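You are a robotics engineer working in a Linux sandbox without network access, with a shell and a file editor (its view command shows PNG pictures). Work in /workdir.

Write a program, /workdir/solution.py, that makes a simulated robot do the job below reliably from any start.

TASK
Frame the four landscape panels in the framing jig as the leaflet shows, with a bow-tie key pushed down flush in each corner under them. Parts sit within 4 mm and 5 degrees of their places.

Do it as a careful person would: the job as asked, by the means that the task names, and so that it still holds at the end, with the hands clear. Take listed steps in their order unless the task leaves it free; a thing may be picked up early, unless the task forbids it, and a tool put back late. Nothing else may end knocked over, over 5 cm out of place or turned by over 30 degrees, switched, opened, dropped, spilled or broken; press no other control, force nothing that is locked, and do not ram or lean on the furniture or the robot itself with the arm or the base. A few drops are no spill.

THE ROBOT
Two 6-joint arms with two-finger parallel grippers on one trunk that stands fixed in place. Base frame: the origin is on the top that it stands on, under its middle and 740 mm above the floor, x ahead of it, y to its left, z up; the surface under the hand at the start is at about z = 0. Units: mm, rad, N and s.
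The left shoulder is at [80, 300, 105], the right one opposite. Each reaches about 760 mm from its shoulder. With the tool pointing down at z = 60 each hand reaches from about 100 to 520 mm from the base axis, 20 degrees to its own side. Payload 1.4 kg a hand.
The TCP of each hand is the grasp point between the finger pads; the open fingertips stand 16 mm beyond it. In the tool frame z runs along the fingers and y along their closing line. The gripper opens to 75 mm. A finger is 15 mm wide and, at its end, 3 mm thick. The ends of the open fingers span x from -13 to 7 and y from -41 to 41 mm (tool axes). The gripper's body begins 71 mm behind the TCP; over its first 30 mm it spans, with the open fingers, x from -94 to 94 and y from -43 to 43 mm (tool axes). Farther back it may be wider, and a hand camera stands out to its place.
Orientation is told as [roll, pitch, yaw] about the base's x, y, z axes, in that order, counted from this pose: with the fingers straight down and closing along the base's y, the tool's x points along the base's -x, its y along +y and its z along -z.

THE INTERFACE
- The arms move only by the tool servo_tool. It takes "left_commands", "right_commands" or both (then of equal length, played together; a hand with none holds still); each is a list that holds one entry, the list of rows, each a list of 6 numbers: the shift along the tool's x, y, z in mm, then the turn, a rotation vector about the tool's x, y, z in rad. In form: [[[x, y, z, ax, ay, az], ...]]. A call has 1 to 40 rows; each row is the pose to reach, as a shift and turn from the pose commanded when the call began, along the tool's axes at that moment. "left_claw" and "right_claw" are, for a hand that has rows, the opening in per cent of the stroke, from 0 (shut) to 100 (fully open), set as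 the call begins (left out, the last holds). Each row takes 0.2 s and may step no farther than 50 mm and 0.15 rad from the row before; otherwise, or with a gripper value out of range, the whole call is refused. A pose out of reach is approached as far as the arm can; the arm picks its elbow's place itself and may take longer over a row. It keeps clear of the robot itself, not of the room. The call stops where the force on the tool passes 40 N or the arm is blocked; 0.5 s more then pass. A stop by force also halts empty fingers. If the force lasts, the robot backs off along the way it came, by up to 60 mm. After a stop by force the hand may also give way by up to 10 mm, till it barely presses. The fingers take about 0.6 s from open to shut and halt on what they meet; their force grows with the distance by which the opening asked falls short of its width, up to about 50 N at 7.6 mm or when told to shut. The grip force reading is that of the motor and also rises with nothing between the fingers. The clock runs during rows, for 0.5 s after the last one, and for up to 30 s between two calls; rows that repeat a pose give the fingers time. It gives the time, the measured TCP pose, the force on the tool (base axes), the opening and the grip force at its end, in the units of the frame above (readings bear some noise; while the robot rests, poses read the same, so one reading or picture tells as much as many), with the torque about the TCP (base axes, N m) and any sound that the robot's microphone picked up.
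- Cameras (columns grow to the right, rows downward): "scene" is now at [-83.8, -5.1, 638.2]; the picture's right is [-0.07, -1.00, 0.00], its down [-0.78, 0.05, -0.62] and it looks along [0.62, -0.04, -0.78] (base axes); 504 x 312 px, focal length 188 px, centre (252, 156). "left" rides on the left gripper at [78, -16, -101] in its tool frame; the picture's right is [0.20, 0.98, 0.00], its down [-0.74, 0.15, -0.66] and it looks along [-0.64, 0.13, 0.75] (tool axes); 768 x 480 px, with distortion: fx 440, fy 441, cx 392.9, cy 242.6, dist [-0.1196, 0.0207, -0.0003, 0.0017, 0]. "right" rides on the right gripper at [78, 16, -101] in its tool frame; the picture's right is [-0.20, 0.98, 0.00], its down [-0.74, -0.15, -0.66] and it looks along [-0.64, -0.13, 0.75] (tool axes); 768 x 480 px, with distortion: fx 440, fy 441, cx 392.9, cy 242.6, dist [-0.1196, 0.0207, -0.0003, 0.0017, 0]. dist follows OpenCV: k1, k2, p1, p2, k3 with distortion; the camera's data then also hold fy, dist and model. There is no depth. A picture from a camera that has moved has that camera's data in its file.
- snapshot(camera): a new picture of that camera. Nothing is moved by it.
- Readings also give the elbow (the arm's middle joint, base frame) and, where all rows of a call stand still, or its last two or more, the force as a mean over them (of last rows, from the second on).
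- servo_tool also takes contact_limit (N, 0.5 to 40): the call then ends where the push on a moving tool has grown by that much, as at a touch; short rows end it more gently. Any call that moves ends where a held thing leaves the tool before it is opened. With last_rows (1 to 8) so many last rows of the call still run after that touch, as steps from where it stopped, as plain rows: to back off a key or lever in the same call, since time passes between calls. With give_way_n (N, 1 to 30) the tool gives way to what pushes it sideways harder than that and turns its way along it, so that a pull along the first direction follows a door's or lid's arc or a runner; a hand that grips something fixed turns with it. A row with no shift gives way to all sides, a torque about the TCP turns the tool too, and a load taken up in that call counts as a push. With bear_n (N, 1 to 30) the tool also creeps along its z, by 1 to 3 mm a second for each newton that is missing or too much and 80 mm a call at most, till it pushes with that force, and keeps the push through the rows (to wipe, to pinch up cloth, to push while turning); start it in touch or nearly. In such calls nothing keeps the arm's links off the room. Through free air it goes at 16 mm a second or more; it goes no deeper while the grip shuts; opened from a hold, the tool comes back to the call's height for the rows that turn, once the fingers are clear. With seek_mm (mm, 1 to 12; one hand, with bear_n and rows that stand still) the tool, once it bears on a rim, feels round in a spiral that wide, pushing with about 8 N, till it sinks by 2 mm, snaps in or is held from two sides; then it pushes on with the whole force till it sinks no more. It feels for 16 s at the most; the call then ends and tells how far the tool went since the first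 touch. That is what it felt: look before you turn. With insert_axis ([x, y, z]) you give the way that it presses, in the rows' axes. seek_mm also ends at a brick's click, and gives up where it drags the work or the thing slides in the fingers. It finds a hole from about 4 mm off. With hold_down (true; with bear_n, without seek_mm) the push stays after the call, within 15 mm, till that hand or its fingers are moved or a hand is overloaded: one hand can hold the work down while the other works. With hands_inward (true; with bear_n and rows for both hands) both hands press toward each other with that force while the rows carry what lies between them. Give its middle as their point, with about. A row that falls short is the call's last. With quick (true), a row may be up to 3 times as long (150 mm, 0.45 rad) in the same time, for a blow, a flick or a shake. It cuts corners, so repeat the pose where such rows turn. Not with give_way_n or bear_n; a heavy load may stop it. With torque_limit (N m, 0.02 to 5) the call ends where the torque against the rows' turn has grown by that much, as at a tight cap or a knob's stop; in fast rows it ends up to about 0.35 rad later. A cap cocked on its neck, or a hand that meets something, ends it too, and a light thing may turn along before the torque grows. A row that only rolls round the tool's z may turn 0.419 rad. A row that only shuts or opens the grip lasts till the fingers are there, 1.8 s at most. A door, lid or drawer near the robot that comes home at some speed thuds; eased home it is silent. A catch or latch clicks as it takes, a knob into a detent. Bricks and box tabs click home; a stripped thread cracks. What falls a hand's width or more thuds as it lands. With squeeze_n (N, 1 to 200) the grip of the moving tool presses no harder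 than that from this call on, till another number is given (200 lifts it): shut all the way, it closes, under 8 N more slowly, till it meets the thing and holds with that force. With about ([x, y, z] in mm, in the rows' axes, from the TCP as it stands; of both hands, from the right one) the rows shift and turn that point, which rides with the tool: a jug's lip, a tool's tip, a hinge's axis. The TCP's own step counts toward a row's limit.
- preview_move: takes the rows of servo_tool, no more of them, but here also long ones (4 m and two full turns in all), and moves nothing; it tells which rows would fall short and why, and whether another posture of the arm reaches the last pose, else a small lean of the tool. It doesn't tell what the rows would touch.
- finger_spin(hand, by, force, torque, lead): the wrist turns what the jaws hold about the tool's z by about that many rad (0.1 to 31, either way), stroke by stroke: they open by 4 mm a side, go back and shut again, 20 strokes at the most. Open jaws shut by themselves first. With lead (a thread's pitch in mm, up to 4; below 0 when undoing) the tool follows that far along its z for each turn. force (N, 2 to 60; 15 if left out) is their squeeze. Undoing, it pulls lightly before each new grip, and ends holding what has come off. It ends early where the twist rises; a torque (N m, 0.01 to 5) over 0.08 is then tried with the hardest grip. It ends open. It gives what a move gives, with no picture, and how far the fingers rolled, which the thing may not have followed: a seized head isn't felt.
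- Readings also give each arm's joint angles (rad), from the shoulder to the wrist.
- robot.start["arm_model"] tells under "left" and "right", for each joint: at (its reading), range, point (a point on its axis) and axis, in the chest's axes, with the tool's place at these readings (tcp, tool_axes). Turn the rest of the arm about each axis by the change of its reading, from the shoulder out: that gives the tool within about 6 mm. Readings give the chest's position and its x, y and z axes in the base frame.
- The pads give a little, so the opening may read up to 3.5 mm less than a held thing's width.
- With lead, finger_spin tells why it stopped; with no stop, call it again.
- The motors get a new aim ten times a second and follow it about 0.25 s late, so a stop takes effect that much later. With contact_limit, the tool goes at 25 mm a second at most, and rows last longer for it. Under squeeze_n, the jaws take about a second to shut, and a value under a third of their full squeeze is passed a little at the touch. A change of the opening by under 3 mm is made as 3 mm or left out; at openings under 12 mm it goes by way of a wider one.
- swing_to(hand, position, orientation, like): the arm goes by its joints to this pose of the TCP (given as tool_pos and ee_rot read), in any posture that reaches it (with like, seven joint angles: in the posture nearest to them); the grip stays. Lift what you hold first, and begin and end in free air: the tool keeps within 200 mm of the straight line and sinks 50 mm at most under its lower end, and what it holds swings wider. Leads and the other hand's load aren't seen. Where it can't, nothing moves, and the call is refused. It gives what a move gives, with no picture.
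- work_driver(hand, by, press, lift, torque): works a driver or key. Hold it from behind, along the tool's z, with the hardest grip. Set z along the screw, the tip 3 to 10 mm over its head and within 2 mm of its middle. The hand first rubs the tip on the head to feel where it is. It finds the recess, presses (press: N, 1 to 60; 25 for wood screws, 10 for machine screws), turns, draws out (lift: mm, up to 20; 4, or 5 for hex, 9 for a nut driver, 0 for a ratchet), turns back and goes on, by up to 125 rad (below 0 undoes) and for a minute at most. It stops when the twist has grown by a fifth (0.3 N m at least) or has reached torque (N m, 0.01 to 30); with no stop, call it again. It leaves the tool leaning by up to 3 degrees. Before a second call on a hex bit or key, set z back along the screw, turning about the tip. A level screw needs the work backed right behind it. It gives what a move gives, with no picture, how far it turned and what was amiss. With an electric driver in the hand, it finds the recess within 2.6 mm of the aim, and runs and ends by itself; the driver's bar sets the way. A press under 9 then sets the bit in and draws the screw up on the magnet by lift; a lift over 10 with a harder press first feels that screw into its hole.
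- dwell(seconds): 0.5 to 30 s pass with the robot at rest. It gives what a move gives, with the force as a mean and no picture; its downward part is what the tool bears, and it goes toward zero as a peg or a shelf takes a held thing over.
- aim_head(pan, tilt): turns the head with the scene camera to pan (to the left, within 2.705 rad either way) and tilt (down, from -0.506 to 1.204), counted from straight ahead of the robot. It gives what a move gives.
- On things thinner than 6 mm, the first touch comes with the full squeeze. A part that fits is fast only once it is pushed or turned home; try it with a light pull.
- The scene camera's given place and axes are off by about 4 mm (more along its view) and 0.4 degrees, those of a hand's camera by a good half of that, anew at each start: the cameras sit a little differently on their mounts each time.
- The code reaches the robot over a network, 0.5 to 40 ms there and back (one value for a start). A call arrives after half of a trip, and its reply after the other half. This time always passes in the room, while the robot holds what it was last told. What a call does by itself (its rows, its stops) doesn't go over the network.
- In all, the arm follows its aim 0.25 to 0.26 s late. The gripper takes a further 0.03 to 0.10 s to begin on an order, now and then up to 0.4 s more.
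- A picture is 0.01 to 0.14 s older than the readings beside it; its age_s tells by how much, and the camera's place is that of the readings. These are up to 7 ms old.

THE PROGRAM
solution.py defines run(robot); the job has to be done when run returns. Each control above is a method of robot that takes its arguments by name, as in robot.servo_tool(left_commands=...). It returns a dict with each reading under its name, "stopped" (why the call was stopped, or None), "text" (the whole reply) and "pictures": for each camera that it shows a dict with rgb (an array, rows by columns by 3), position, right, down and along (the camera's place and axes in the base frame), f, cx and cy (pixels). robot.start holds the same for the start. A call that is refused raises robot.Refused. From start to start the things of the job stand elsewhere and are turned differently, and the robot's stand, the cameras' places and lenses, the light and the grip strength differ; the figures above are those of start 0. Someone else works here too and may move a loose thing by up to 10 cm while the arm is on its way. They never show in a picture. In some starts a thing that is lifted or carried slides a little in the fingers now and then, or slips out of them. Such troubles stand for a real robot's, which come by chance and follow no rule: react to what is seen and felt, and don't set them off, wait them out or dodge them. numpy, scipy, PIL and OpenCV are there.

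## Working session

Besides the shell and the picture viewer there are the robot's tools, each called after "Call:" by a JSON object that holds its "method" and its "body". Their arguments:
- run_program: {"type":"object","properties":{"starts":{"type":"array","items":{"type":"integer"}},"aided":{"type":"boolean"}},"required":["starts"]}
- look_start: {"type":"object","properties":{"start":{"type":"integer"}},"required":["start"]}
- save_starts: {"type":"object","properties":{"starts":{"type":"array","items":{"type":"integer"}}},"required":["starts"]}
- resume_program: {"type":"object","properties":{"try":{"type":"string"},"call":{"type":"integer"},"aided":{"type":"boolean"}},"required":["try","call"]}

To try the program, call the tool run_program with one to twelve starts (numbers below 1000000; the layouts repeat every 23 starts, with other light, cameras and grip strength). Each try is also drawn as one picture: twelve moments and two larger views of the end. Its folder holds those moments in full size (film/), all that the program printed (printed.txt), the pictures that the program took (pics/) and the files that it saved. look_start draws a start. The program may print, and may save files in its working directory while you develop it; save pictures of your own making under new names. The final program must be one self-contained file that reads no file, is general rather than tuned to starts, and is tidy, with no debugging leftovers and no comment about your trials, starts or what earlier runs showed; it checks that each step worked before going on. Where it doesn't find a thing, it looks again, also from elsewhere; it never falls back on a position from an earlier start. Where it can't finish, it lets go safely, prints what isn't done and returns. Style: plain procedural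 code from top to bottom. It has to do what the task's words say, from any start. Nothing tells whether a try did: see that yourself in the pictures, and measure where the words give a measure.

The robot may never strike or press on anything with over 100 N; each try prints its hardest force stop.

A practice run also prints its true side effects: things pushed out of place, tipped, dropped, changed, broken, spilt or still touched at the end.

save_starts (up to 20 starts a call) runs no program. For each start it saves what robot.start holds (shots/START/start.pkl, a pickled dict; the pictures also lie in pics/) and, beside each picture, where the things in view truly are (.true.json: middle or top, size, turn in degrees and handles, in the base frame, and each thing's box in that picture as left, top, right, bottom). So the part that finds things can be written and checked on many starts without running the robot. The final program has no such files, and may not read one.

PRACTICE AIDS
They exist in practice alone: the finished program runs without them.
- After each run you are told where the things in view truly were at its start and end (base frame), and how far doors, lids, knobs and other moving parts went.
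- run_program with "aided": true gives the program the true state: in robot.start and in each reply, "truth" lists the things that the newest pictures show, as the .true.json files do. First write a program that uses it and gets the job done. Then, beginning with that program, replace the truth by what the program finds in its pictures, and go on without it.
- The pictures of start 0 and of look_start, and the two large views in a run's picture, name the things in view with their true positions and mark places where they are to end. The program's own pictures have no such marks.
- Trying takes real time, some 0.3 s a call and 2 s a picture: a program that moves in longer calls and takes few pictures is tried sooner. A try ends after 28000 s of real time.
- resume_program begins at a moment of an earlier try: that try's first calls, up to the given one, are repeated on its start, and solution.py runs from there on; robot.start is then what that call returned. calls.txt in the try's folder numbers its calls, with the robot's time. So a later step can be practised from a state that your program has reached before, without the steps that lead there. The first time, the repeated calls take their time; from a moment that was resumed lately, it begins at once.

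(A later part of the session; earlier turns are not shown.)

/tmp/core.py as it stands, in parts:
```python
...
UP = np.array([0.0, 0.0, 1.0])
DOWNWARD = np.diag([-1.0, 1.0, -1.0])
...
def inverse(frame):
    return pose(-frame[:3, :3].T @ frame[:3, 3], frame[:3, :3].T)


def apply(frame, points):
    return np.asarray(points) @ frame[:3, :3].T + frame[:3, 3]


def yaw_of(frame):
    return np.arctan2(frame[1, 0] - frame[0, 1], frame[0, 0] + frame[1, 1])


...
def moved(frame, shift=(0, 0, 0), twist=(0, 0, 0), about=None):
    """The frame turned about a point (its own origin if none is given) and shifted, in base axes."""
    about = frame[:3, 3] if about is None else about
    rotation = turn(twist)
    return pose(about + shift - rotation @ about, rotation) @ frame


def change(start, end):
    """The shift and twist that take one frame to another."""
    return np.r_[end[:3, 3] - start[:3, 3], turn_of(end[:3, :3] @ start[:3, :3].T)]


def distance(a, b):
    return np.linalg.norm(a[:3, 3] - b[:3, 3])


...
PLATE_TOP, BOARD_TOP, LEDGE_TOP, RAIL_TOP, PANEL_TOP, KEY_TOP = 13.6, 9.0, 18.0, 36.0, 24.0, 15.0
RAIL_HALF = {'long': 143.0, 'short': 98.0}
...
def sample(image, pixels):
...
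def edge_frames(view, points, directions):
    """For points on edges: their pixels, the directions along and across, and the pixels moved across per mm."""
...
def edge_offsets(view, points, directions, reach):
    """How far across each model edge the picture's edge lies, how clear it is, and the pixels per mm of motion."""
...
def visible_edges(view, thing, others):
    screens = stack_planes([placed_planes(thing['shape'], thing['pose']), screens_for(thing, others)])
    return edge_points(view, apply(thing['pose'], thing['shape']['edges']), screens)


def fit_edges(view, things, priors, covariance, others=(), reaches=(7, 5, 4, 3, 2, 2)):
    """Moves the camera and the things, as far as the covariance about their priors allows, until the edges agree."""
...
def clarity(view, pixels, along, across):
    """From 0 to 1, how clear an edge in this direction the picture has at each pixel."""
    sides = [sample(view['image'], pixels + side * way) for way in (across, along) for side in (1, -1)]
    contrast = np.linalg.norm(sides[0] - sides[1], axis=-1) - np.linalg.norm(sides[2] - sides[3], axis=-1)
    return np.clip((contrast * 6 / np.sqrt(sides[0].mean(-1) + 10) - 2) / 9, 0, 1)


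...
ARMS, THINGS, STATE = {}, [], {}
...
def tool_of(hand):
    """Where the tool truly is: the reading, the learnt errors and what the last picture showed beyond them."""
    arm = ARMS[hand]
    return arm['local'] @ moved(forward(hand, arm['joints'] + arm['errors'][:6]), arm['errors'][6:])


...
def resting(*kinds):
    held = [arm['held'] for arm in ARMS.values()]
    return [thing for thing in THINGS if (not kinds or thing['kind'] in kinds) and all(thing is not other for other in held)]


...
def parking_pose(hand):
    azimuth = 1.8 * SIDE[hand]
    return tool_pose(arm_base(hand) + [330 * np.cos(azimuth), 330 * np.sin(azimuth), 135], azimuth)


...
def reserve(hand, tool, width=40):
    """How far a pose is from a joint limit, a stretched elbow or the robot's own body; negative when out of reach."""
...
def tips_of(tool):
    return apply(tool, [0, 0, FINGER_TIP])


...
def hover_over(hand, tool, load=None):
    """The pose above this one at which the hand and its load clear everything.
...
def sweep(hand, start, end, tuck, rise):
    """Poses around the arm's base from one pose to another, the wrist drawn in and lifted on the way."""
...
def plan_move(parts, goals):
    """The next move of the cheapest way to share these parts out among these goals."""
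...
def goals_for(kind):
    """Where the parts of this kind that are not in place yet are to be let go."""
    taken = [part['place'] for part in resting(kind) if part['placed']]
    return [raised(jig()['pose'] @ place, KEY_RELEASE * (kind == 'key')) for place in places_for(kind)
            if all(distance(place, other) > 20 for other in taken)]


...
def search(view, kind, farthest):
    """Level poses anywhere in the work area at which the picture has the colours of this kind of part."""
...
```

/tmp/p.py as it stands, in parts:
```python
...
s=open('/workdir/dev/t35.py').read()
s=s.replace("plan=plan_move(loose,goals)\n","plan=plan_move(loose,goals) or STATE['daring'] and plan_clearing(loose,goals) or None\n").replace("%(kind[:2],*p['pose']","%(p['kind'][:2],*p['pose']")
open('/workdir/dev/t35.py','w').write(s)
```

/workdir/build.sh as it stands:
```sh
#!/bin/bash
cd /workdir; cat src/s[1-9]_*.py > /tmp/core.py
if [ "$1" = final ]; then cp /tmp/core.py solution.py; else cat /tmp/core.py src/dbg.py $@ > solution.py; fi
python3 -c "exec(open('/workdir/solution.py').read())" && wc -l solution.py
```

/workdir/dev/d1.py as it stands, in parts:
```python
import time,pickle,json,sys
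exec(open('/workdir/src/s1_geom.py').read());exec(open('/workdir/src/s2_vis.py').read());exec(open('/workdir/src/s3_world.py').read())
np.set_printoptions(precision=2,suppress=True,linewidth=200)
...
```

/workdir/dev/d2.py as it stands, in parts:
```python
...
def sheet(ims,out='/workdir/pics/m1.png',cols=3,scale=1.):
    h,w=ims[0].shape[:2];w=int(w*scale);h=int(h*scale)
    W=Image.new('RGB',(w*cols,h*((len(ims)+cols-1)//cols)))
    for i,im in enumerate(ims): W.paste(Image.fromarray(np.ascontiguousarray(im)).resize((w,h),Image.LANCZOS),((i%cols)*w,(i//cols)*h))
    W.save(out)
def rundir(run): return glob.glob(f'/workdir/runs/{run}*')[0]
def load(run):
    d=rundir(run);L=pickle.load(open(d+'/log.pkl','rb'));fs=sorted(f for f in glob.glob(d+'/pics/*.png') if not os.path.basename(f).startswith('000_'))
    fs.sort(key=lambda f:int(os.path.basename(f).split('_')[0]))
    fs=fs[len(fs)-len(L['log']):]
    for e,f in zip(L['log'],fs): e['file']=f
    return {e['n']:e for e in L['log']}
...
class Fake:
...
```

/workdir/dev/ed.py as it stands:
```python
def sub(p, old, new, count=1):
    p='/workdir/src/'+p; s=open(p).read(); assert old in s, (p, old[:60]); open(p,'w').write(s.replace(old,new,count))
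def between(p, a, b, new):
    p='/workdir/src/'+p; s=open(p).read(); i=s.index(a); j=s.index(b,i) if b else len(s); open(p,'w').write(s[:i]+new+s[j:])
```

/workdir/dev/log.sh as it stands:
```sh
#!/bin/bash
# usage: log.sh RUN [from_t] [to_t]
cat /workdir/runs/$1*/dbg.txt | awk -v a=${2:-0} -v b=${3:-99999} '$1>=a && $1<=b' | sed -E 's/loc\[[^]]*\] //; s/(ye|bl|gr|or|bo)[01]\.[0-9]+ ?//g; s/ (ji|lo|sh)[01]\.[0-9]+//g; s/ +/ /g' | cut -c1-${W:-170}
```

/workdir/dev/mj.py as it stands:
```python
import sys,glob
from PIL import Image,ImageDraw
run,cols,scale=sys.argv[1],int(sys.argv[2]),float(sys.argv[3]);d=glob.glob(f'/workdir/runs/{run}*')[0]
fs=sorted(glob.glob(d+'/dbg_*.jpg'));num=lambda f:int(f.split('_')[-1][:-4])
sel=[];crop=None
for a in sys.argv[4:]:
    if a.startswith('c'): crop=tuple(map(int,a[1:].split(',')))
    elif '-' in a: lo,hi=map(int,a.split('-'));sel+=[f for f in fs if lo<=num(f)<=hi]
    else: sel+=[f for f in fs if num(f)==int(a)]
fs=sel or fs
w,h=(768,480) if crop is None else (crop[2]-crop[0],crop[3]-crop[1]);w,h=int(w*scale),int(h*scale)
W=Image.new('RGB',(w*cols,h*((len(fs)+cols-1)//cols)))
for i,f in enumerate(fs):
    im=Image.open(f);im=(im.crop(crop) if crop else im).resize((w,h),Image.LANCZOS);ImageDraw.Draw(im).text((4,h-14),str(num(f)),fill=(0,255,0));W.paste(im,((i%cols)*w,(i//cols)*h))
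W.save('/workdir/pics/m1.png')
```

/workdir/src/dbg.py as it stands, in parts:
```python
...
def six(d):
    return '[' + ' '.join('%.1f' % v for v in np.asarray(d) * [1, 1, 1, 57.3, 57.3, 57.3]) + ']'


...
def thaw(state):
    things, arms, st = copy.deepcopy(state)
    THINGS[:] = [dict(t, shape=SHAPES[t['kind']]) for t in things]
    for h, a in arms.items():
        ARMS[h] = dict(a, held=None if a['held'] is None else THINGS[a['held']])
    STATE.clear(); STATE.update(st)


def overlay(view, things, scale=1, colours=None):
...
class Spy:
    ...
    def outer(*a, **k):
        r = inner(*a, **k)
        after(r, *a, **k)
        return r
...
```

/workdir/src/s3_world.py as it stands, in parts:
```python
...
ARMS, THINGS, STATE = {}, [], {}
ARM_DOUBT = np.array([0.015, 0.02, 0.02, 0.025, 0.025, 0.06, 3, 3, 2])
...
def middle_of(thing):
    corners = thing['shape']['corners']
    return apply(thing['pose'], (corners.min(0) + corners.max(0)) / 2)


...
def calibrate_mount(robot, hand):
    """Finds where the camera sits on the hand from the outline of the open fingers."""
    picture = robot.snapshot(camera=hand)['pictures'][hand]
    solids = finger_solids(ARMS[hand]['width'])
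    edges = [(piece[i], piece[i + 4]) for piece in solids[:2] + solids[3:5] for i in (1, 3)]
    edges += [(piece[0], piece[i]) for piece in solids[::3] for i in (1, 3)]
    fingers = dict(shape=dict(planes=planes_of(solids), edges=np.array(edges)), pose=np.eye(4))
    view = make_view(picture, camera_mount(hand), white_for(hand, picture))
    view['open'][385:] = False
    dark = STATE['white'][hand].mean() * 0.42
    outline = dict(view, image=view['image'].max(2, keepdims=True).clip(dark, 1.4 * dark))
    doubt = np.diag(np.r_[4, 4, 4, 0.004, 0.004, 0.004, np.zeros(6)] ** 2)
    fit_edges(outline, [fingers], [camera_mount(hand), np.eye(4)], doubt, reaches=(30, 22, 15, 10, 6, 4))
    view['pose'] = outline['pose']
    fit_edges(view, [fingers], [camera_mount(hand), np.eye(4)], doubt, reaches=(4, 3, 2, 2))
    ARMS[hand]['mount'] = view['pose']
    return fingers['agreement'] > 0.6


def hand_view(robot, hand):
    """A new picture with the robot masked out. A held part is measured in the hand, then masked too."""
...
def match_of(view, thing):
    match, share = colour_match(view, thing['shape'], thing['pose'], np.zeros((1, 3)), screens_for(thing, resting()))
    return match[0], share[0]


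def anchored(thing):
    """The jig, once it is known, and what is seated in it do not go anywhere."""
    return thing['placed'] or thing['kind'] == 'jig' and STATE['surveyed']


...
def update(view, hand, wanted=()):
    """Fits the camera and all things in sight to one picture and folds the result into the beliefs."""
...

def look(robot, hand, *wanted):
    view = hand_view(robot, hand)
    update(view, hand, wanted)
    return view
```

```bash
cd /workdir && W=170 dev/log.sh 031_start11 1172 1220 | head -24; W=170 dev/log.sh 031_start11 640 715 | head -40; cat dev/t35.py
```

```text
1174.2 ease [-0.0 0.3 10.2 0.1 0.2 -0.3] aim [0.0 0.0 8.0 0.0 -0.0 -0.0] F [1.9 2.5 9.4]
1174.2 look 622 r | held 0.59 off[-0.1 -0.1 10.4 0.0 0.2 -0.2] TRUE[-0.3 0.4 9.9 t0 y0]
1175.6 PRINT the key does not go into its notches
1176.5 look 625 r | held 0.62 off[-0.4 3.1 49.3 1.5 0.5 -0.2]
1181.7 look 627 r | held 0.62
1189.1 look 632 r ke0.75
1189.1 PRINT there is no way to move the key part as it seems to lie
1189.1 PRINT there is no way for the right arm
1204.6 look 635 l 
1204.6 PRINT there is no way to move the key part as it seems to lie
1219.7 look 638 r 
1219.7 PLAN key [ 184. -300.] right final [ 156. -179.] pitch 9 cost 6.3 open 42
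1219.7 PRINT there is no way for the right arm
1219.7 PLAN key [ 184. -300.] right final [ 156. -179.] pitch 9 cost 6.7 open 42
1219.7 PRINT there is no way for the right arm
1219.7 PLAN key [ 184. -300.] right final [ 156. -179.] pitch 9 cost 10.3 open 42
1219.7 PRINT there is no way for the right arm
1219.7 PLAN key [ 184. -300.] right relay [135. 50.] pitch 26 cost 10.7 open 42
1219.7 PRINT there is no way for the right arm
1219.7 PLAN key [ 184. -300.] right relay [135. 50.] pitch 17 cost 10.7 open 42
1219.7 PRINT there is no way for the right arm
1219.7 PLAN key [ 184. -300.] right final [ 156. -179.] pitch 9 cost 10.8 open 42
1219.7 PRINT there is no way for the right arm
1219.7 PLAN key [ 184. -300.] left relay [135. 50.] pitch 34 cost 11.7 open 42
 643.6 look 378 l 
 643.6 PLAN key [138. 48.] left final [170. -44.] pitch 17 cost 0.6 open 42
 649.8 look 380 l 
 649.8 DONE key 2 call 380
 655.5 look 382 l ke0.82
 661.3 look 384 l ke0.86
 667.8 look 386 l ke0.83
 667.8 PLAN key [137. 49.] left final [170. -44.] pitch 9 cost 0.1 open 42
 672.3 look 388 l ke0.88
 676.2 look 391 l ke0.70
 682.7 look 395 l ke0.67
 685.8 look 398 l | held 0.60
 685.8 picked w 23.1 grip err [0.3 -1.4 -0.3 0.0 0.0 -0.0]
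 691.2 look 400 l | held 0.67 off[3.6 -1.2 49.1 -0.0 -0.2 -0.2]
 700.0 look 404 l | held 0.53 off[4.0 5.2 21.9 11.9 -6.7 0.2] TRUE[1.4 -6.2 19.9 t13 y0]
 707.9 look 408 l | held 0.53 off[3.8 4.8 22.0 12.0 -6.5 -0.1] TRUE[0.8 -7.0 19.9 t13 y0]
exec(open('/workdir/dev/d2.py').read())
# offline plans on true poses
import time
def world(s):
    st=pickle.load(open(f'/workdir/shots/{s}/start.pkl','rb'))
    class R: start=st
    begin(R); d={}
    for c in ['scene','left','right']:
        for t in json.load(open(f'/workdir/shots/{s}/pics/000_{c}.true.json'))['things']: d[(t['name'],tuple(t['centre']))]=t
    ts=true_things(list(d.values()))
    for t in ts:
        if t['kind']=='board' : t['pose']=t['pose']@level(0,0,0,0); t['pose'][2,3]=0
    for t in sorted(ts,key=lambda t:t['kind']!='board'):
        P=t['pose']; h=SHAPES[t['kind']]['corners'][:,2].max()/2; c=P[:3,3]+h*UP
        if t['kind']=='key' and (10<c[2]<15): t['tilt']=t['tilt'] or 40
        if 2<t['tilt']<80:
            b=min(resting('board'),key=lambda b:distance(b['pose'],P));l=apply(inverse(b['pose']),c)[:2];be=abs(l)-b['shape']['corners'].max(0)[:2]
            n=b['pose'][:3,be.argmax()]*np.sign(l[be.argmax()]);P=moved(P,twist=np.cross(UP,n)*np.radians(t['tilt']),about=c)
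        elif 80<t['tilt']<100: P=moved(P,twist=P[:3,0]*np.pi/2,about=c)
        add_thing(t['kind'],P,np.ones(6)).update(tilt=t['tilt'],seen=True,merit=1)
if __name__=='__main__':
  for s in map(int,sys.argv[1:]):
    world(s);out=[];t0=time.time()
    for kind in ORDER:
        for k in range(12):
            loose=[p for p in resting(kind) if not p['placed']]
            if not loose: break
            taken=[p['place'] for p in resting(kind) if p['placed']]
            places=[p for p in places_for(kind) if all(distance(p,o)>20 for o in taken)]
            goals=[raised(jig()['pose']@p,KEY_RELEASE if kind=='key' else 0) for p in places]
            plan=plan_move(loose,goals) or STATE['daring'] and plan_clearing(loose,goals) or None
            if plan is None:
                STATE['daring']+=1
                if STATE['daring']>3:
                    out.append('NOWAY:'+str([(p['kind'],p['pose'][:2,3].round().tolist(),p['tilt']) for p in loose]));STATE['daring']=0
                    for p in loose: forget(p)
                continue
            p=plan['part'];tool=p['pose']@plan['alias']@inverse(plan['option']['grip'])
            if plan['cost']>2 or STATE['daring']: out.append('%s(%.0f,%.0f,t%d)%s%s c%.1f r%.2f%s'%(p['kind'][:2],*p['pose'][:2,3],p['tilt'],plan['hand'][0].upper(),'' if plan['final'] else '>(%.0f,%.0f)'%tuple(plan['goal'][:2,3]),plan['cost'],reserve(plan['hand'],tool),' D%d'%STATE['daring'] if STATE['daring'] else ''))
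            STATE['daring']=0;p['pose']=plan['goal'];p['tilt']=0
            if plan['final']:
                p['placed']=True;p['place']=min(places,key=lambda q:distance(jig()['pose']@q,plan['goal']));p['pose']=jig()['pose']@p['place']
    print(s,'%.0fs'%(time.time()-t0),' | '.join(out),flush=True)
```

```bash
cd /workdir && python3 dev/mj.py 031_start11 2 0.9 400 404 408 412; cat > dev/t64.py <<'E'
exec(open('/workdir/dev/d2.py').read())
L=load('031_start11')
for n in (632,638):
    e=L[n];thaw(e['state']);hand='right';t=tool_of(hand)
    print(n,t[:3,3],np.degrees(yaw_of(t[:3,:3]@DOWNWARD)),t[2,2],ARMS[hand]['joints'],reserve(hand,t,ARMS[hand]['width']),reserve(hand,t,75),ARMS[hand]['width'])
    goals=[parking_pose(hand)]
    key=[k for k in resting('key') if not k['placed']]
    if key:
        p=plan_move(key,goals_for('key'))
        if p: goals.append(hover_over(hand,p['part']['pose']@p['alias']@inverse(p['option']['grip'])))
    for g in goals:
      print('goal',g[:3,3],reserve(hand,g,40),reserve(hand,g,75))
      for tuck, lift in ((0, 0), (330, 20), (220, 25), (200, 70)):
        print(tuck,lift,np.array([reserve(hand,p,75) for p in sweep(hand,t,g,tuck,lift)]))
E
python3 dev/t64.py
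```

```text
632 [ 183.96 -294.28   86.4 ] 89.97564381214664 -0.9903811630388853 [ 0.56 -0.51  2.39  1.3   1.74 -1.01] 0.17018210877957157 0.009372292549121397 33.0
goal [ -14.98 -621.37  135.  ] 0.11831416642288572 0.11831416642288572
0 0 [0.06 0.12 0.19 0.25 0.26 0.26 0.26 0.26 0.26 0.26 0.26 0.26 0.25 0.25 0.24 0.24 0.23 0.22 0.21 0.2  0.19 0.18 0.17 0.15 0.14 0.12]
330 20 [0.07 0.11 0.16 0.16 0.16 0.17 0.17 0.17 0.17 0.17 0.17 0.17 0.17 0.16 0.16 0.16 0.16 0.15 0.15 0.14 0.14 0.13 0.12 0.11 0.11 0.09 0.11 0.12]
220 25 [0.08 0.09 0.1  0.11 0.11 0.11 0.11 0.11 0.1  0.1  0.1  0.1  0.09 0.09 0.09 0.09 0.09 0.09 0.09 0.09 0.09 0.09 0.09 0.09 0.08 0.08 0.13 0.15 0.15 0.12]
200 70 [ 0.09 -0.04 -0.04 -0.05 -0.06 -0.06 -0.07 -0.07 -0.07 -0.08 -0.08 -0.08 -0.09 -0.09 -0.09 -0.09 -0.1  -0.1  -0.1  -0.1  -0.1  -0.1  -0.1  -0.1  -0.11 -0.11 -0.11 -0.03  0.03  0.08  0.11  0.12]
638 [ 171.96 -283.03  101.51] -29.656763498690072 -0.9572092502560992 [-0.13 -0.24  2.21  1.41  1.51  0.37] 0.12526094985355285 0.12526094985355285 74.5
goal [ -14.98 -621.37  135.  ] 0.11842881500077929 0.11842881500077929
0 0 [0.13 0.14 0.14 0.15 0.15 0.15 0.15 0.16 0.16 0.16 0.16 0.16 0.15 0.15 0.15 0.14 0.14 0.13 0.12]
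330 20 [0.04 0.05 0.05 0.06 0.06 0.07 0.07 0.08 0.08 0.08 0.09 0.09 0.09 0.09 0.09 0.1  0.1  0.1  0.11 0.12]
220 25 [0.02 0.02 0.02 0.02 0.03 0.03 0.04 0.04 0.05 0.06 0.07 0.07 0.08 0.13 0.15 0.15 0.12]
200 70 [-0.02 -0.16 -0.16 -0.16 -0.16 -0.15 -0.15 -0.15 -0.14 -0.14 -0.13 -0.12 -0.12 -0.11 -0.03  0.03  0.08  0.11  0.12]
```

View /workdir/pics/m1.png

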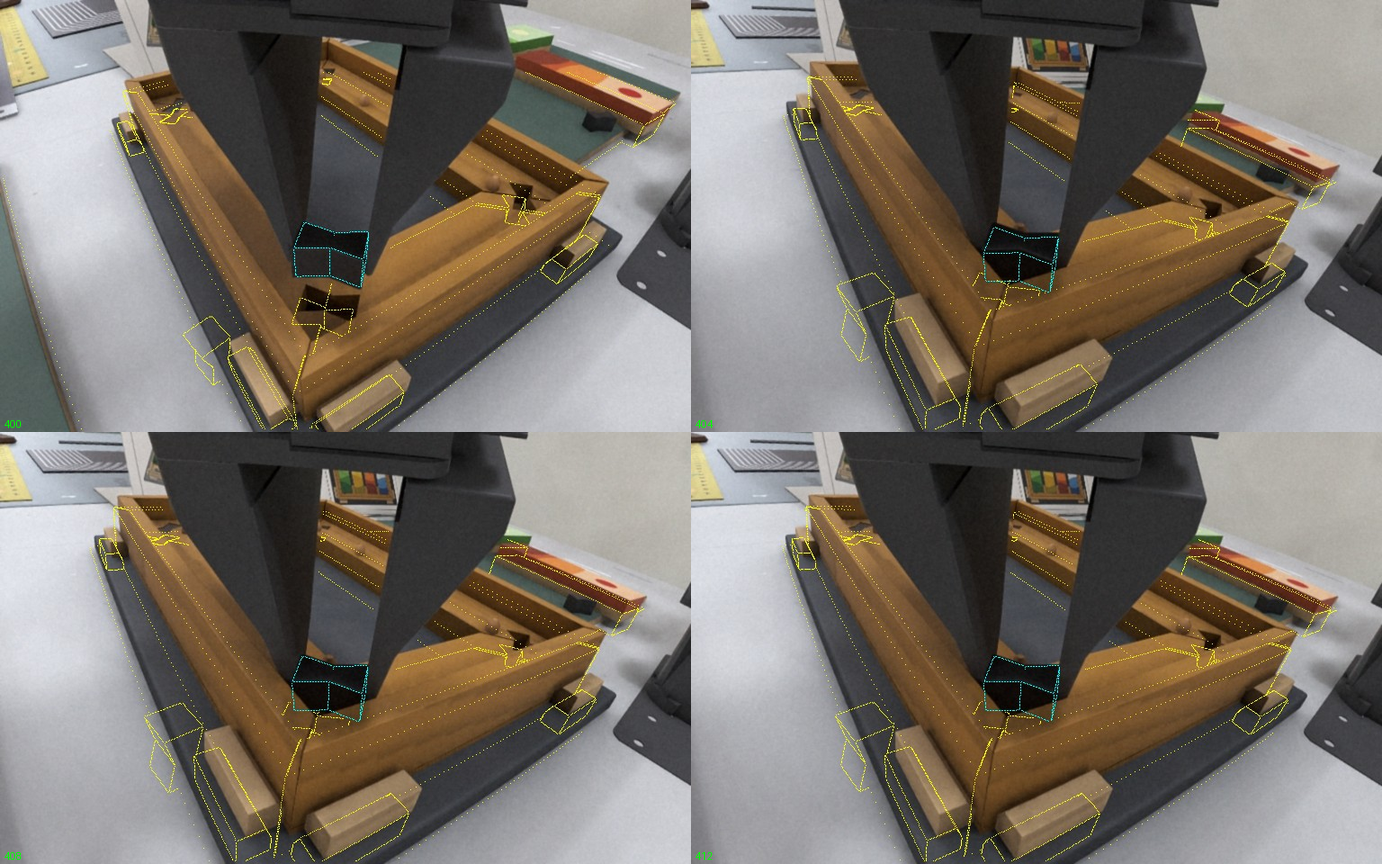

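```bash
cd /workdir && cp -r src /tmp/src_031 && cat > /tmp/p1.py <<'E'
exec(open('/workdir/dev/ed.py').read())
sub('s3_world.py','''def look(robot, hand, *wanted):
    view = hand_view(robot, hand)
    update(view, hand, wanted)
    return view''','''def gauge(view, key):
    """The pose of a key as this picture alone gives it, its distance told by its size."""
    ray, others, fits = middle_of(key) - view['pose'][:3, 3], [other for other in resting() if other is not key], []
    give = np.diag(np.r_[np.zeros(6), 2, 2, 2, 0.01, 0.01, 0.1] ** 2)
    give[6:9, 6:9] += 0.05 ** 2 * np.outer(ray, ray)
    for height, along in itertools.product((0, BOARD_TOP, -BOARD_TOP), (0, 2.5, -2.5)):
        fits.append(dict(key, pose=moved(key['pose'], ray * height / ray[2] + along * key['pose'][:3, 0])))
        fit_edges(dict(view), fits[-1:], [view['pose'], fits[-1]['pose']], give, others, (5, 4, 3, 2, 2, 2))
    best = max(fits, key=lambda fit: fit['agreement'] + match_of(view, fit)[0] / 3 - 0.004 * distance(fit['pose'], key['pose']))
    return best['pose'] if best['agreement'] > 0.6 else key['pose']


def astray(view):
    """Whether the frame fills much of the picture, yet is not found where it should be."""
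    fixed = [thing for thing in resting('jig', *RAIL_HALF) if anchored(thing)]
    return not any(thing['seen'] for thing in fixed) and any(match_of(view, thing)[1] > 0.4 for thing in fixed)


def look(robot, hand, *wanted):
    view, slot = hand_view(robot, hand), ARMS[hand]['slot']
    start = view['pose']
    update(view, hand, wanted)
    if astray(view):
        STATE['covariance'][slot, slot] += (ARM_DOUBT / 2) ** 2
        view['pose'] = start
        update(view, hand, wanted)
    return view''')
E
python3 /tmp/p1.py && ./build.sh && cat > dev/t65.py <<'E'
exec(open('/workdir/dev/d2.py').read())
# replay looks, showing registration
ims=[]
for a in sys.argv[1:]:
    run,n=a.split(':');e=load(run)[int(n)];thaw(e['state']);hand=e['camera']
    before=tool_of(hand);t0=time.time()
    view=look.__closure__[1].cell_contents(Fake(e),hand) if 0 else [c.cell_contents for c in look.__closure__ if callable(c.cell_contents) and c.cell_contents.__name__=='look'][0](Fake(e),hand)
    print(a,six(change(before,tool_of(hand))),' '.join('%s%.2f'%(t['kind'][:2],t['agreement']) for t in resting() if t['seen']),'%.1fs'%(time.time()-t0))
    ims.append(overlay(view,resting())[::-1,::-1])
sheet(ims,cols=2,scale=.8)
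E
python3 dev/t65.py 031_start11:400 031_start11:404 031_start16:256 031_start16:340
```

```text
2200 solution.py
031_start11:400 [-2.1 3.3 -4.9 1.0 0.4 -0.1] ji0.76 lo0.88 sh0.93 lo0.93 bo0.71 0.8s
031_start11:404 [-1.3 4.4 -4.6 1.4 0.6 -0.1] lo0.86 sh0.89 0.6s
031_start16:256 [1.9 0.8 2.9 0.1 -0.7 -0.0] ji0.74 sh0.78 lo0.79 sh0.71 0.6s
031_start16:340 [-1.0 -0.4 0.6 -0.1 -0.0 -0.2] ji0.67 sh0.78 lo0.75 bo0.83 0.3s
```

```bash
cd /workdir && cat > dev/t66.py <<'E'
exec(open('/workdir/dev/d2.py').read())
# gauge at first and last look of each key pick, against the error seen later over the jig
import re
num=r'(-?\d+\.?\d*)'
out=[]
for run in sys.argv[1:]:
    L=load(run);lines=open(rundir(run)+'/dbg.txt').read().splitlines()
    groups=[];cur=None;g=None
    for l in lines:
        if 'PLAN' in l: cur=[] if 'PLAN key' in l else None;at=l;g=None
        elif 'picked' in l and cur is not None: g=[at,cur[:-1],[]];groups.append(g);cur=None
        elif ' look ' in l and cur is not None: cur.append(int(l.split()[2]))
        elif g is not None:
            m=re.search(r'held '+num+r' off\['+' '.join([num]*6)+r'\] TRUE\['+' '.join([num]*3),l)
            if m: v=np.array(m.groups(),float);g[2].append(v[9]-v[3])
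            if 'aim [' in l and '10.5 ' in l.split('aim')[1]: g=None
    for at,ns,errs in groups:
        txt=[];row=[]
        for n in (ns[0],ns[-2],ns[-1]):
            e=L[n];thaw(e['state']);hand=e['camera']
            view=hand_view(Fake(e),hand)
            key=min([t for t in resting('key') if not t['placed']],key=lambda t:np.linalg.norm(middle_of(t)-tips_of(tool_of(hand))))
            tr=[u for u in e['truth'] if u['name'].startswith('bow')]
            if not tr: continue
            u=min(tr,key=lambda u:np.linalg.norm(np.array(u['centre'])-middle_of(key)))
            update(view,hand,[key]);P=gauge(view,key);z=apply(P,7.5*UP)[2]
            txt.append('#%d t%d bel%.1f fit%.1f'%(n,u['tilt'],middle_of(key)[2]-u['centre'][2]-.3,z-u['centre'][2]-.3));d=z-middle_of(key)[2]
        print(run[4:],at.split()[0],re.search('left|right',at)[0][0],'p'+re.search(r'pitch (\d+)',at)[1],' | '.join(txt),'|| left over %.1f'%(np.mean(errs)-d) if errs else '',flush=True)
E
export OMP_NUM_THREADS=1; (python3 dev/t66.py 031_start0 031_start10 031_start11 031_start13 031_start14 031_start15 > /tmp/a.txt 2>&1 &) ; python3 dev/t66.py 031_start16 031_start19 031_start2 031_start4 031_start5 > /tmp/b.txt 2>&1; sleep 30; cat /tmp/a.txt /tmp/b.txt | sed 's/#[0-9]* //g; s/ t0//g' | cut -c6-150
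```

```text
0 413.3 r p26 bel0.2 fit1.4 | bel0.5 fit2.2 | bel0.5 fit2.0 || left over 0.4
0 559.3 r p26 bel0.4 fit2.3 | bel0.2 fit1.9 | bel0.2 fit2.0 || left over 1.3
0 711.0 r p9 bel-0.0 fit-2.6 | bel0.2 fit-1.8 | bel0.2 fit-1.9 || left over 0.7
0 819.8 r p17 bel0.2 fit-1.3 | bel0.2 fit-1.9 | bel0.2 fit2.3 || left over -2.6
0 880.5 r p34 bel-0.3 fit-1.6 | bel0.2 fit-1.4 | bel0.2 fit-0.8 || left over -0.0
0 941.8 r p9 bel2.0 fit4.3 | bel0.7 fit1.7 | bel0.7 fit2.6 || left over -0.2
10 312.0 r p26 bel0.2 fit0.8 | bel0.2 fit0.3 | bel0.2 fit0.5 || left over 1.2
10 377.8 r p0 bel0.3 fit1.2 | bel0.2 fit0.7 | bel0.2 fit-1.8 || left over 3.1
10 442.3 r p1 bel0.1 fit6.6 | bel0.0 fit2.7 | bel0.0 fit0.3 
10 472.0 r p26 bel0.8 fit0.9 | bel0.2 fit0.8 | bel0.2 fit5.8 || left over -4.0
10 605.9 l p23 bel0.3 fit7.1 | bel0.2 fit3.9 | bel0.2 fit2.7 
10 650.5 r p26 bel0.9 fit1.1 | bel0.2 fit0.8 | bel0.2 fit0.9 || left over 1.3
11 457.8 r p0 bel0.0 fit2.5 | bel0.2 fit1.7 | bel0.2 fit1.1 || left over 1.8
11 535.0 r p26 bel0.9 fit2.1 | bel0.9 fit1.6 | bel0.9 fit1.6 || left over 0.4
11 590.1 l p32 bel0.9 fit2.2 | bel1.0 fit4.6 | bel1.0 fit4.5 
11 667.8 l p9 bel1.4 fit4.7 | bel0.2 fit4.8 | bel0.2 fit3.3 || left over -5.2
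11 840.4 r p26 bel0.2 fit0.2 | bel0.2 fit1.9 | bel0.2 fit2.4 || left over 0.1
11 1010.2 r p0 bel-0.1 fit-0.2 | bel-0.2 fit-0.1 | bel-0.2 fit3.7 
11 1065.1 r p9 bel0.2 fit4.5 | bel0.2 fit2.7 | bel0.2 fit2.5 || left over 1.5
11 1248.7 r p9 bel-0.4 fit-8.7 | bel-0.4 fit-4.0 | bel-0.4 fit-3.3 || left over 5.6
13 348.3 r p26 bel0.3 fit0.3 | bel0.2 fit0.3 | bel0.2 fit0.2 || left over 1.4
13 402.8 r p26 bel0.5 fit0.9 | bel0.3 fit0.3 | bel0.3 fit1.9 || left over 0.8
13 471.3 r p123 t90 bel-0.2 fit-0.2 | t90 bel-0.1 fit0.5 | t90 bel-0.1 fit0.2 
13 505.4 r p0 bel0.1 fit0.6 | bel0.2 fit0.4 | bel0.2 fit0.3 || left over 1.3
13 590.2 l p53 t38 bel1.2 fit1.0 | t38 bel1.4 fit5.4 | t38 bel1.4 fit7.2 
13 657.9 r p26 bel-0.0 fit-0.1 | bel0.2 fit0.1 | bel0.2 fit0.6 || left over 1.6
14 341.2 r p26 bel0.0 fit-0.1 | bel0.3 fit0.0 | bel0.3 fit0.2 || left over 0.4
14 403.9 r p26 bel0.1 fit-0.4 | bel0.4 fit0.4 | bel0.4 fit-0.5 || left over 1.9
14 478.8 r p34 bel0.3 fit0.6 | bel0.3 fit1.2 | bel0.3 fit1.3 || left over 1.3
14 598.1 l p9 bel1.4 fit0.2 | bel0.2 fit0.1 | bel0.2 fit-1.3 || left over 2.4
14 668.8 l p40 bel0.8 fit3.6 | bel0.2 fit0.2 | bel0.2 fit1.0 
14 701.9 r p9 bel0.7 fit3.0 | bel0.2 fit2.6 | bel0.2 fit2.5 || left over 0.2
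15 332.3 r p26 bel-0.1 fit0.0 | bel-0.1 fit0.4 | bel-0.1 fit4.5 || left over -3.7
15 419.7 r p26 bel0.2 fit-0.6 | bel-0.3 fit-0.4 | bel-0.3 fit-0.2 || left over 0.5
15 475.3 l p9 bel-0.4 fit-0.9 | bel0.2 fit-1.1 | bel0.2 fit-0.8 || left over 1.1
15 545.2 r p31 bel-0.2 fit3.4 | bel0.2 fit2.8 | bel0.2 fit2.8 
15 586.5 r p0 t180 bel0.1 fit2.2 | t180 bel0.2 fit2.1 | t180 bel0.2 fit2.1 || left over 0.4
16 334.8 r p26 bel0.5 fit0.5 | bel0.2 fit0.4 | bel0.2 fit0.5 || left over 1.3
16 384.8 r p0 bel-5.1 fit1.8 | bel-8.8 fit1.4 | bel-8.8 fit0.4 || left over 0.1
16 455.7 r p26 bel-0.6 fit-1.5 | bel0.2 fit0.2 | bel0.2 fit-0.2 || left over -0.0
16 522.6 l p0 bel-0.1 fit-0.1 | bel0.4 fit-1.0 | bel0.4 fit-0.4 || left over 1.7
19 339.5 r p26 bel0.4 fit-0.3 | bel0.2 fit6.4 | bel0.2 fit0.5 || left over 0.6
19 395.7 r p26 bel-8.8 fit2.4 | bel-8.8 fit0.8 | bel-8.8 fit1.2 || left over 3.8
19 465.1 r p0 bel0.4 fit3.7 | bel0.3 fit2.8 | bel0.3 fit2.9 || left over 0.4
2 319.6 r p26 bel0.1 fit0.1 | bel0.2 fit-0.2 | bel0.2 fit0.6 || left over 1.8
2 376.7 r p26 bel1.2 fit0.6 | bel0.3 fit1.5 | bel0.3 fit1.9 || left over 1.1
2 438.4 l p9 bel-0.1 fit-0.0 | bel0.1 fit-0.7 | bel0.1 fit-0.7 || left over 1.5
2 517.4 l p11 bel0.0 fit0.0 | bel0.1 fit0.3 | bel0.1 fit0.2 
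2 552.4 r p0 bel0.6 fit-0.6 | bel0.2 fit-0.4 | bel0.2 fit0.3 || left over 1.1
2 677.1 r p0 bel0.2 fit-0.0 | bel0.2 fit-1.0 | bel0.2 fit-1.1 || left over 2.1
2 785.2 r p0 bel0.2 fit-0.1 | bel0.2 fit-1.0 | bel0.2 fit-1.4 || left over 2.2
4 324.5 r p9 bel-0.0 fit2.1 | bel-0.3 fit-1.2 | bel-0.3 fit-0.3 || left over 1.1
4 451.2 r p26 bel0.0 fit0.3 | bel0.2 fit1.0 | bel0.2 fit2.2 || left over 0.2
4 512.4 r p9 bel-0.4 fit0.8 | bel-0.2 fit-2.5 | bel-0.2 fit-1.9 || left over 1.9
4 569.0 r p26 bel-0.2 fit0.5 | bel0.2 fit0.9 | bel0.2 fit0.9 || left over 0.9
4 614.7 l p12 bel0.0 fit2.1 | bel0.2 fit1.0 | bel0.2 fit1.3 
4 651.9 r p34 bel0.9 fit0.2 | bel0.2 fit0.3 | bel0.2 fit0.3 || left over 1.6
5 315.9 r p26 bel0.1 fit-0.6 | bel0.3 fit0.2 | bel0.3 fit-0.2 || left over 0.4
5 374.2 r p26 bel0.0 fit-1.6 | bel0.1 fit0.1 | bel0.1 fit0.1 || left over 1.0
5 442.0 l p9 bel0.3 fit9.2 | bel0.3 fit0.0 | bel0.3 fit-0.2 || left over 1.5
5 506.1 r p9 bel0.5 fit0.7 | bel0.3 fit0.2 | bel0.3 fit5.8 || left over -3.6
```

```bash
cd /workdir && cat > dev/t67.py <<'E'
exec(open('/workdir/dev/d2.py').read())
# dump candidate size fits of keys
import re
num=r'(-?\d+\.?\d*)'
out=[]
for run in sys.argv[2:]:
    L=load(run);lines=open(rundir(run)+'/dbg.txt').read().splitlines()
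    groups=[];cur=None;g=None
    for l in lines:
        if 'PLAN' in l: cur=[] if 'PLAN key' in l else None;at=l;g=None
        elif 'picked' in l and cur is not None: g=[at,cur[:-1],[]];groups.append(g);cur=None
        elif ' look ' in l and cur is not None: cur.append(int(l.split()[2]))
        elif g is not None:
            m=re.search(r'held '+num+r' off\['+' '.join([num]*6)+r'\] TRUE\['+' '.join([num]*3),l)
            if m: v=np.array(m.groups(),float);g[2].append(v[9]-v[3])
            if 'aim [' in l and '10.5 ' in l.split('aim')[1]: g=None
    for at,ns,errs in groups:
        if not errs: continue
        looks=[]
        for n in ns:
            e=L[n];thaw(e['state']);hand=e['camera']
            view=hand_view(Fake(e),hand)
            key=min([t for t in resting('key') if not t['placed']],key=lambda t:np.linalg.norm(middle_of(t)-tips_of(tool_of(hand))))
            update(view,hand,[key])
            ray,others,fits=middle_of(key)-view['pose'][:3,3],[o for o in resting() if o is not key],[]
            give = np.diag(np.r_[np.zeros(6), 2, 2, 2, 0.01, 0.01, 0.1] ** 2);give[6:9, 6:9] += 0.05 ** 2 * np.outer(ray, ray)
            for height, along in itertools.product((0, 9, -9), (0, 2.5, -2.5)):
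                f=dict(key, pose=moved(key['pose'], ray * height / ray[2] + along * key['pose'][:3, 0]))
                fit_edges(dict(view), [f], [view['pose'], f['pose']], give, others, (5, 4, 3, 2, 2, 2))
                p,d=visible_edges(view,f,others);px,al,ac,_=edge_frames(view,p,d);off,clear,_=edge_offsets(view,p,d,2)
                sides=[sample(view['image'],px+s*ac*1.5) for s in (1,-1)];con=np.linalg.norm(sides[0]-sides[1],axis=1)*6/np.sqrt((sides[0]+sides[1]).mean(1)/2+10)
                fits.append([middle_of(f)[2]-middle_of(key)[2],f['agreement'],f['weakest'],match_of(view,f)[0],(clear*(abs(off)<0.5)).mean(),clarity(view,px,al,ac).mean(),np.minimum(con,30).mean()/30,np.sqrt(con).mean()/5,height,along])
            looks.append(np.array(fits))
        out.append((run,at,np.mean(errs),looks))
pickle.dump(out,open('/tmp/t67_%s.pkl'%sys.argv[1],'wb'))
E
export OMP_NUM_THREADS=1; (python3 dev/t67.py a 031_start0 031_start10 031_start11 031_start13 031_start14 031_start15 031_start1_ 2>&1 | tail -1 &) ; ls runs | grep 031_start1; sed -i "s|def rundir(run): .*|def rundir(run): return (glob.glob(f'/workdir/runs/{run}') or glob.glob(f'/workdir/runs/{run}*'))[0]|" dev/d2.py; pkill -f t67.py; (python3 dev/t67.py a 031_start0 031_start10 031_start11 031_start13 031_start14 031_start15 031_start1 028_start10 028_start12 028_start13 028_start19 > /tmp/a.txt 2>&1 &) ; python3 dev/t67.py b 031_start16 031_start19 031_start2 031_start4 031_start5 028_start21 028_start3 028_start6 028_start7 028_start8 028_start9 2>&1 | tail -3; sleep 20; cat /tmp/a.txt; ls /tmp/t67*
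```

```text
031_start1
031_start10
031_start11
031_start13
031_start14
031_start15
031_start16
031_start19
/workdir/dev/t67.py:32: RuntimeWarning: Mean of empty slice.
  fits.append([middle_of(f)[2]-middle_of(key)[2],f['agreement'],f['weakest'],match_of(view,f)[0],(clear*(abs(off)<0.5)).mean(),clarity(view,px,al,ac).mean(),np.minimum(con,30).mean()/30,np.sqrt(con).mean()/5,height,along])
numpy/_core/_methods.py:144: RuntimeWarning: invalid value encountered in divide
  ret = ret.dtype.type(ret / rcount)
/tmp/t67_a.pkl
/tmp/t67_b.pkl
```

```bash
cd /workdir && cat > dev/t68.py <<'E'
import pickle,numpy as np
np.set_printoptions(precision=1,suppress=True,linewidth=200)
D=pickle.load(open('/tmp/t67_a.pkl','rb'))+pickle.load(open('/tmp/t67_b.pkl','rb'))
D=[d for d in D if not(d[0]=='031_start11' and '667' in d[1])]
def ev(name,score,starts=None):
    res={'last':[],'med':[],'first':[],'med2':[]}
    for run,at,err,looks in D:
        zs=[]
        for f in looks:
            f=np.nan_to_num(f);f=f[starts] if starts is not None else f
            zs.append(f[np.argmax(score(f)),0])
        res['last'].append(err-zs[-1]);res['med'].append(err-np.median(zs[1:]+[0]*0) if len(zs)>3 else err-np.median(zs));res['first'].append(err-zs[0])
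    s=name.ljust(26)
    for k in ('first','last','med'):
        r=np.array(res[k]);m=np.median(r);s+=' | %s m%.2f mad%.2f >1.5:%d >3:%d'%(k,m,1.48*np.median(abs(r-m)),(abs(r-m)>1.5).sum(),(abs(r-m)>3).sum())
    print(s)
e=np.array([d[2] for d in D]);print(len(D),'none: m%.2f mad%.2f'%(np.median(e),1.48*np.median(abs(e-np.median(e)))),(abs(e-np.median(e))>1.5).sum(),(abs(e-np.median(e))>3).sum())
for st,nm in ((None,'9'),([0,3,6],'3'),([0,1,2],'x'),([0],'1')):
  for pen in (0,0.01):
    for i,n in ((1,'agree'),(4,'tight'),(5,'clarity'),(6,'con'),(7,'sqrt')):
        ev('%s %s pen%.2f'%(nm,n,pen),lambda f:f[:,i]-pen*abs(f[:,0]),st)
        if nm=='1': break
E
python3 dev/t68.py
```

```text
92 none: m1.37 mad0.96 14 2
9 agree pen0.00            | first m1.23 mad0.96 >1.5:16 >3:2 | last m1.05 mad0.72 >1.5:8 >3:2 | med m1.21 mad0.70 >1.5:6 >3:1
9 tight pen0.00            | first m1.15 mad0.89 >1.5:14 >3:3 | last m1.18 mad0.75 >1.5:13 >3:4 | med m1.19 mad0.68 >1.5:10 >3:1
9 clarity pen0.00          | first m1.28 mad1.05 >1.5:21 >3:4 | last m1.13 mad0.71 >1.5:8 >3:2 | med m1.19 mad0.71 >1.5:7 >3:0
9 con pen0.00              | first m1.21 mad1.07 >1.5:22 >3:4 | last m1.13 mad0.64 >1.5:8 >3:2 | med m1.21 mad0.65 >1.5:8 >3:0
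9 sqrt pen0.00             | first m1.27 mad1.14 >1.5:18 >3:3 | last m1.20 mad0.62 >1.5:5 >3:1 | med m1.27 mad0.58 >1.5:6 >3:0
9 agree pen0.01            | first m1.09 mad0.89 >1.5:12 >3:1 | last m1.16 mad0.68 >1.5:7 >3:2 | med m1.21 mad0.64 >1.5:5 >3:0
9 tight pen0.01            | first m1.06 mad0.88 >1.5:13 >3:4 | last m1.22 mad0.80 >1.5:13 >3:4 | med m1.15 mad0.67 >1.5:10 >3:1
9 clarity pen0.01          | first m1.15 mad0.79 >1.5:14 >3:3 | last m1.14 mad0.68 >1.5:5 >3:1 | med m1.19 mad0.58 >1.5:6 >3:0
9 con pen0.01              | first m1.03 mad0.86 >1.5:13 >3:3 | last m1.17 mad0.67 >1.5:6 >3:2 | med m1.15 mad0.49 >1.5:5 >3:1
9 sqrt pen0.01             | first m1.10 mad0.85 >1.5:10 >3:1 | last m1.20 mad0.61 >1.5:4 >3:1 | med m1.23 mad0.55 >1.5:5 >3:0
3 agree pen0.00            | first m1.23 mad1.00 >1.5:15 >3:2 | last m1.04 mad0.75 >1.5:5 >3:1 | med m1.15 mad0.63 >1.5:5 >3:1
3 tight pen0.00            | first m1.10 mad0.85 >1.5:15 >3:3 | last m1.04 mad0.79 >1.5:12 >3:3 | med m1.10 mad0.67 >1.5:9 >3:1
3 clarity pen0.00          | first m1.22 mad0.98 >1.5:17 >3:4 | last m1.10 mad0.61 >1.5:6 >3:1 | med m1.11 mad0.57 >1.5:8 >3:2
3 con pen0.00              | first m1.19 mad1.05 >1.5:19 >3:3 | last m1.11 mad0.60 >1.5:5 >3:2 | med m1.13 mad0.67 >1.5:7 >3:1
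3 sqrt pen0.00             | first m1.19 mad1.14 >1.5:17 >3:2 | last m1.14 mad0.64 >1.5:5 >3:1 | med m1.24 mad0.58 >1.5:6 >3:1
3 agree pen0.01            | first m1.10 mad0.88 >1.5:15 >3:2 | last m1.07 mad0.71 >1.5:4 >3:1 | med m1.16 mad0.64 >1.5:5 >3:1
3 tight pen0.01            | first m1.10 mad0.86 >1.5:15 >3:3 | last m1.04 mad0.83 >1.5:10 >3:2 | med m1.05 mad0.74 >1.5:9 >3:1
3 clarity pen0.01          | first m1.11 mad0.85 >1.5:16 >3:4 | last m1.07 mad0.63 >1.5:4 >3:1 | med m1.09 mad0.61 >1.5:5 >3:1
3 con pen0.01              | first m0.99 mad0.87 >1.5:14 >3:3 | last m1.09 mad0.59 >1.5:4 >3:2 | med m1.06 mad0.56 >1.5:5 >3:1
3 sqrt pen0.01             | first m1.02 mad0.88 >1.5:10 >3:2 | last m1.13 mad0.52 >1.5:3 >3:1 | med m1.20 mad0.55 >1.5:5 >3:1
x agree pen0.00            | first m1.10 mad0.97 >1.5:16 >3:3 | last m1.02 mad0.65 >1.5:6 >3:3 | med m1.12 mad0.62 >1.5:5 >3:2
x tight pen0.00            | first m1.10 mad0.92 >1.5:16 >3:3 | last m1.05 mad0.63 >1.5:12 >3:4 | med m1.13 mad0.59 >1.5:9 >3:2
x clarity pen0.00          | first m1.37 mad1.02 >1.5:18 >3:4 | last m1.03 mad0.64 >1.5:8 >3:2 | med m1.15 mad0.64 >1.5:6 >3:2
x con pen0.00              | first m1.37 mad1.03 >1.5:19 >3:5 | last m1.05 mad0.69 >1.5:10 >3:2 | med m1.15 mad0.65 >1.5:8 >3:2
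x sqrt pen0.00             | first m1.27 mad1.00 >1.5:16 >3:3 | last m1.04 mad0.64 >1.5:7 >3:2 | med m1.15 mad0.64 >1.5:6 >3:2
x agree pen0.01            | first m1.10 mad0.91 >1.5:16 >3:3 | last m1.04 mad0.64 >1.5:6 >3:3 | med m1.10 mad0.59 >1.5:5 >3:2
x tight pen0.01            | first m1.10 mad0.91 >1.5:16 >3:4 | last m1.05 mad0.62 >1.5:9 >3:4 | med m1.14 mad0.61 >1.5:9 >3:2
x clarity pen0.01          | first m1.28 mad0.96 >1.5:18 >3:5 | last m1.06 mad0.65 >1.5:6 >3:2 | med m1.15 mad0.62 >1.5:6 >3:2
x con pen0.01              | first m1.16 mad0.93 >1.5:19 >3:4 | last m1.03 mad0.64 >1.5:10 >3:2 | med m1.16 mad0.60 >1.5:5 >3:2
x sqrt pen0.01             | first m1.11 mad0.93 >1.5:16 >3:4 | last m1.03 mad0.63 >1.5:6 >3:2 | med m1.12 mad0.61 >1.5:5 >3:2
1 agree pen0.00            | first m1.10 mad0.92 >1.5:16 >3:3 | last m0.99 mad0.64 >1.5:5 >3:2 | med m1.08 mad0.59 >1.5:5 >3:2
1 agree pen0.01            | first m1.10 mad0.92 >1.5:16 >3:3 | last m0.99 mad0.64 >1.5:5 >3:2 | med m1.08 mad0.59 >1.5:5 >3:2
```

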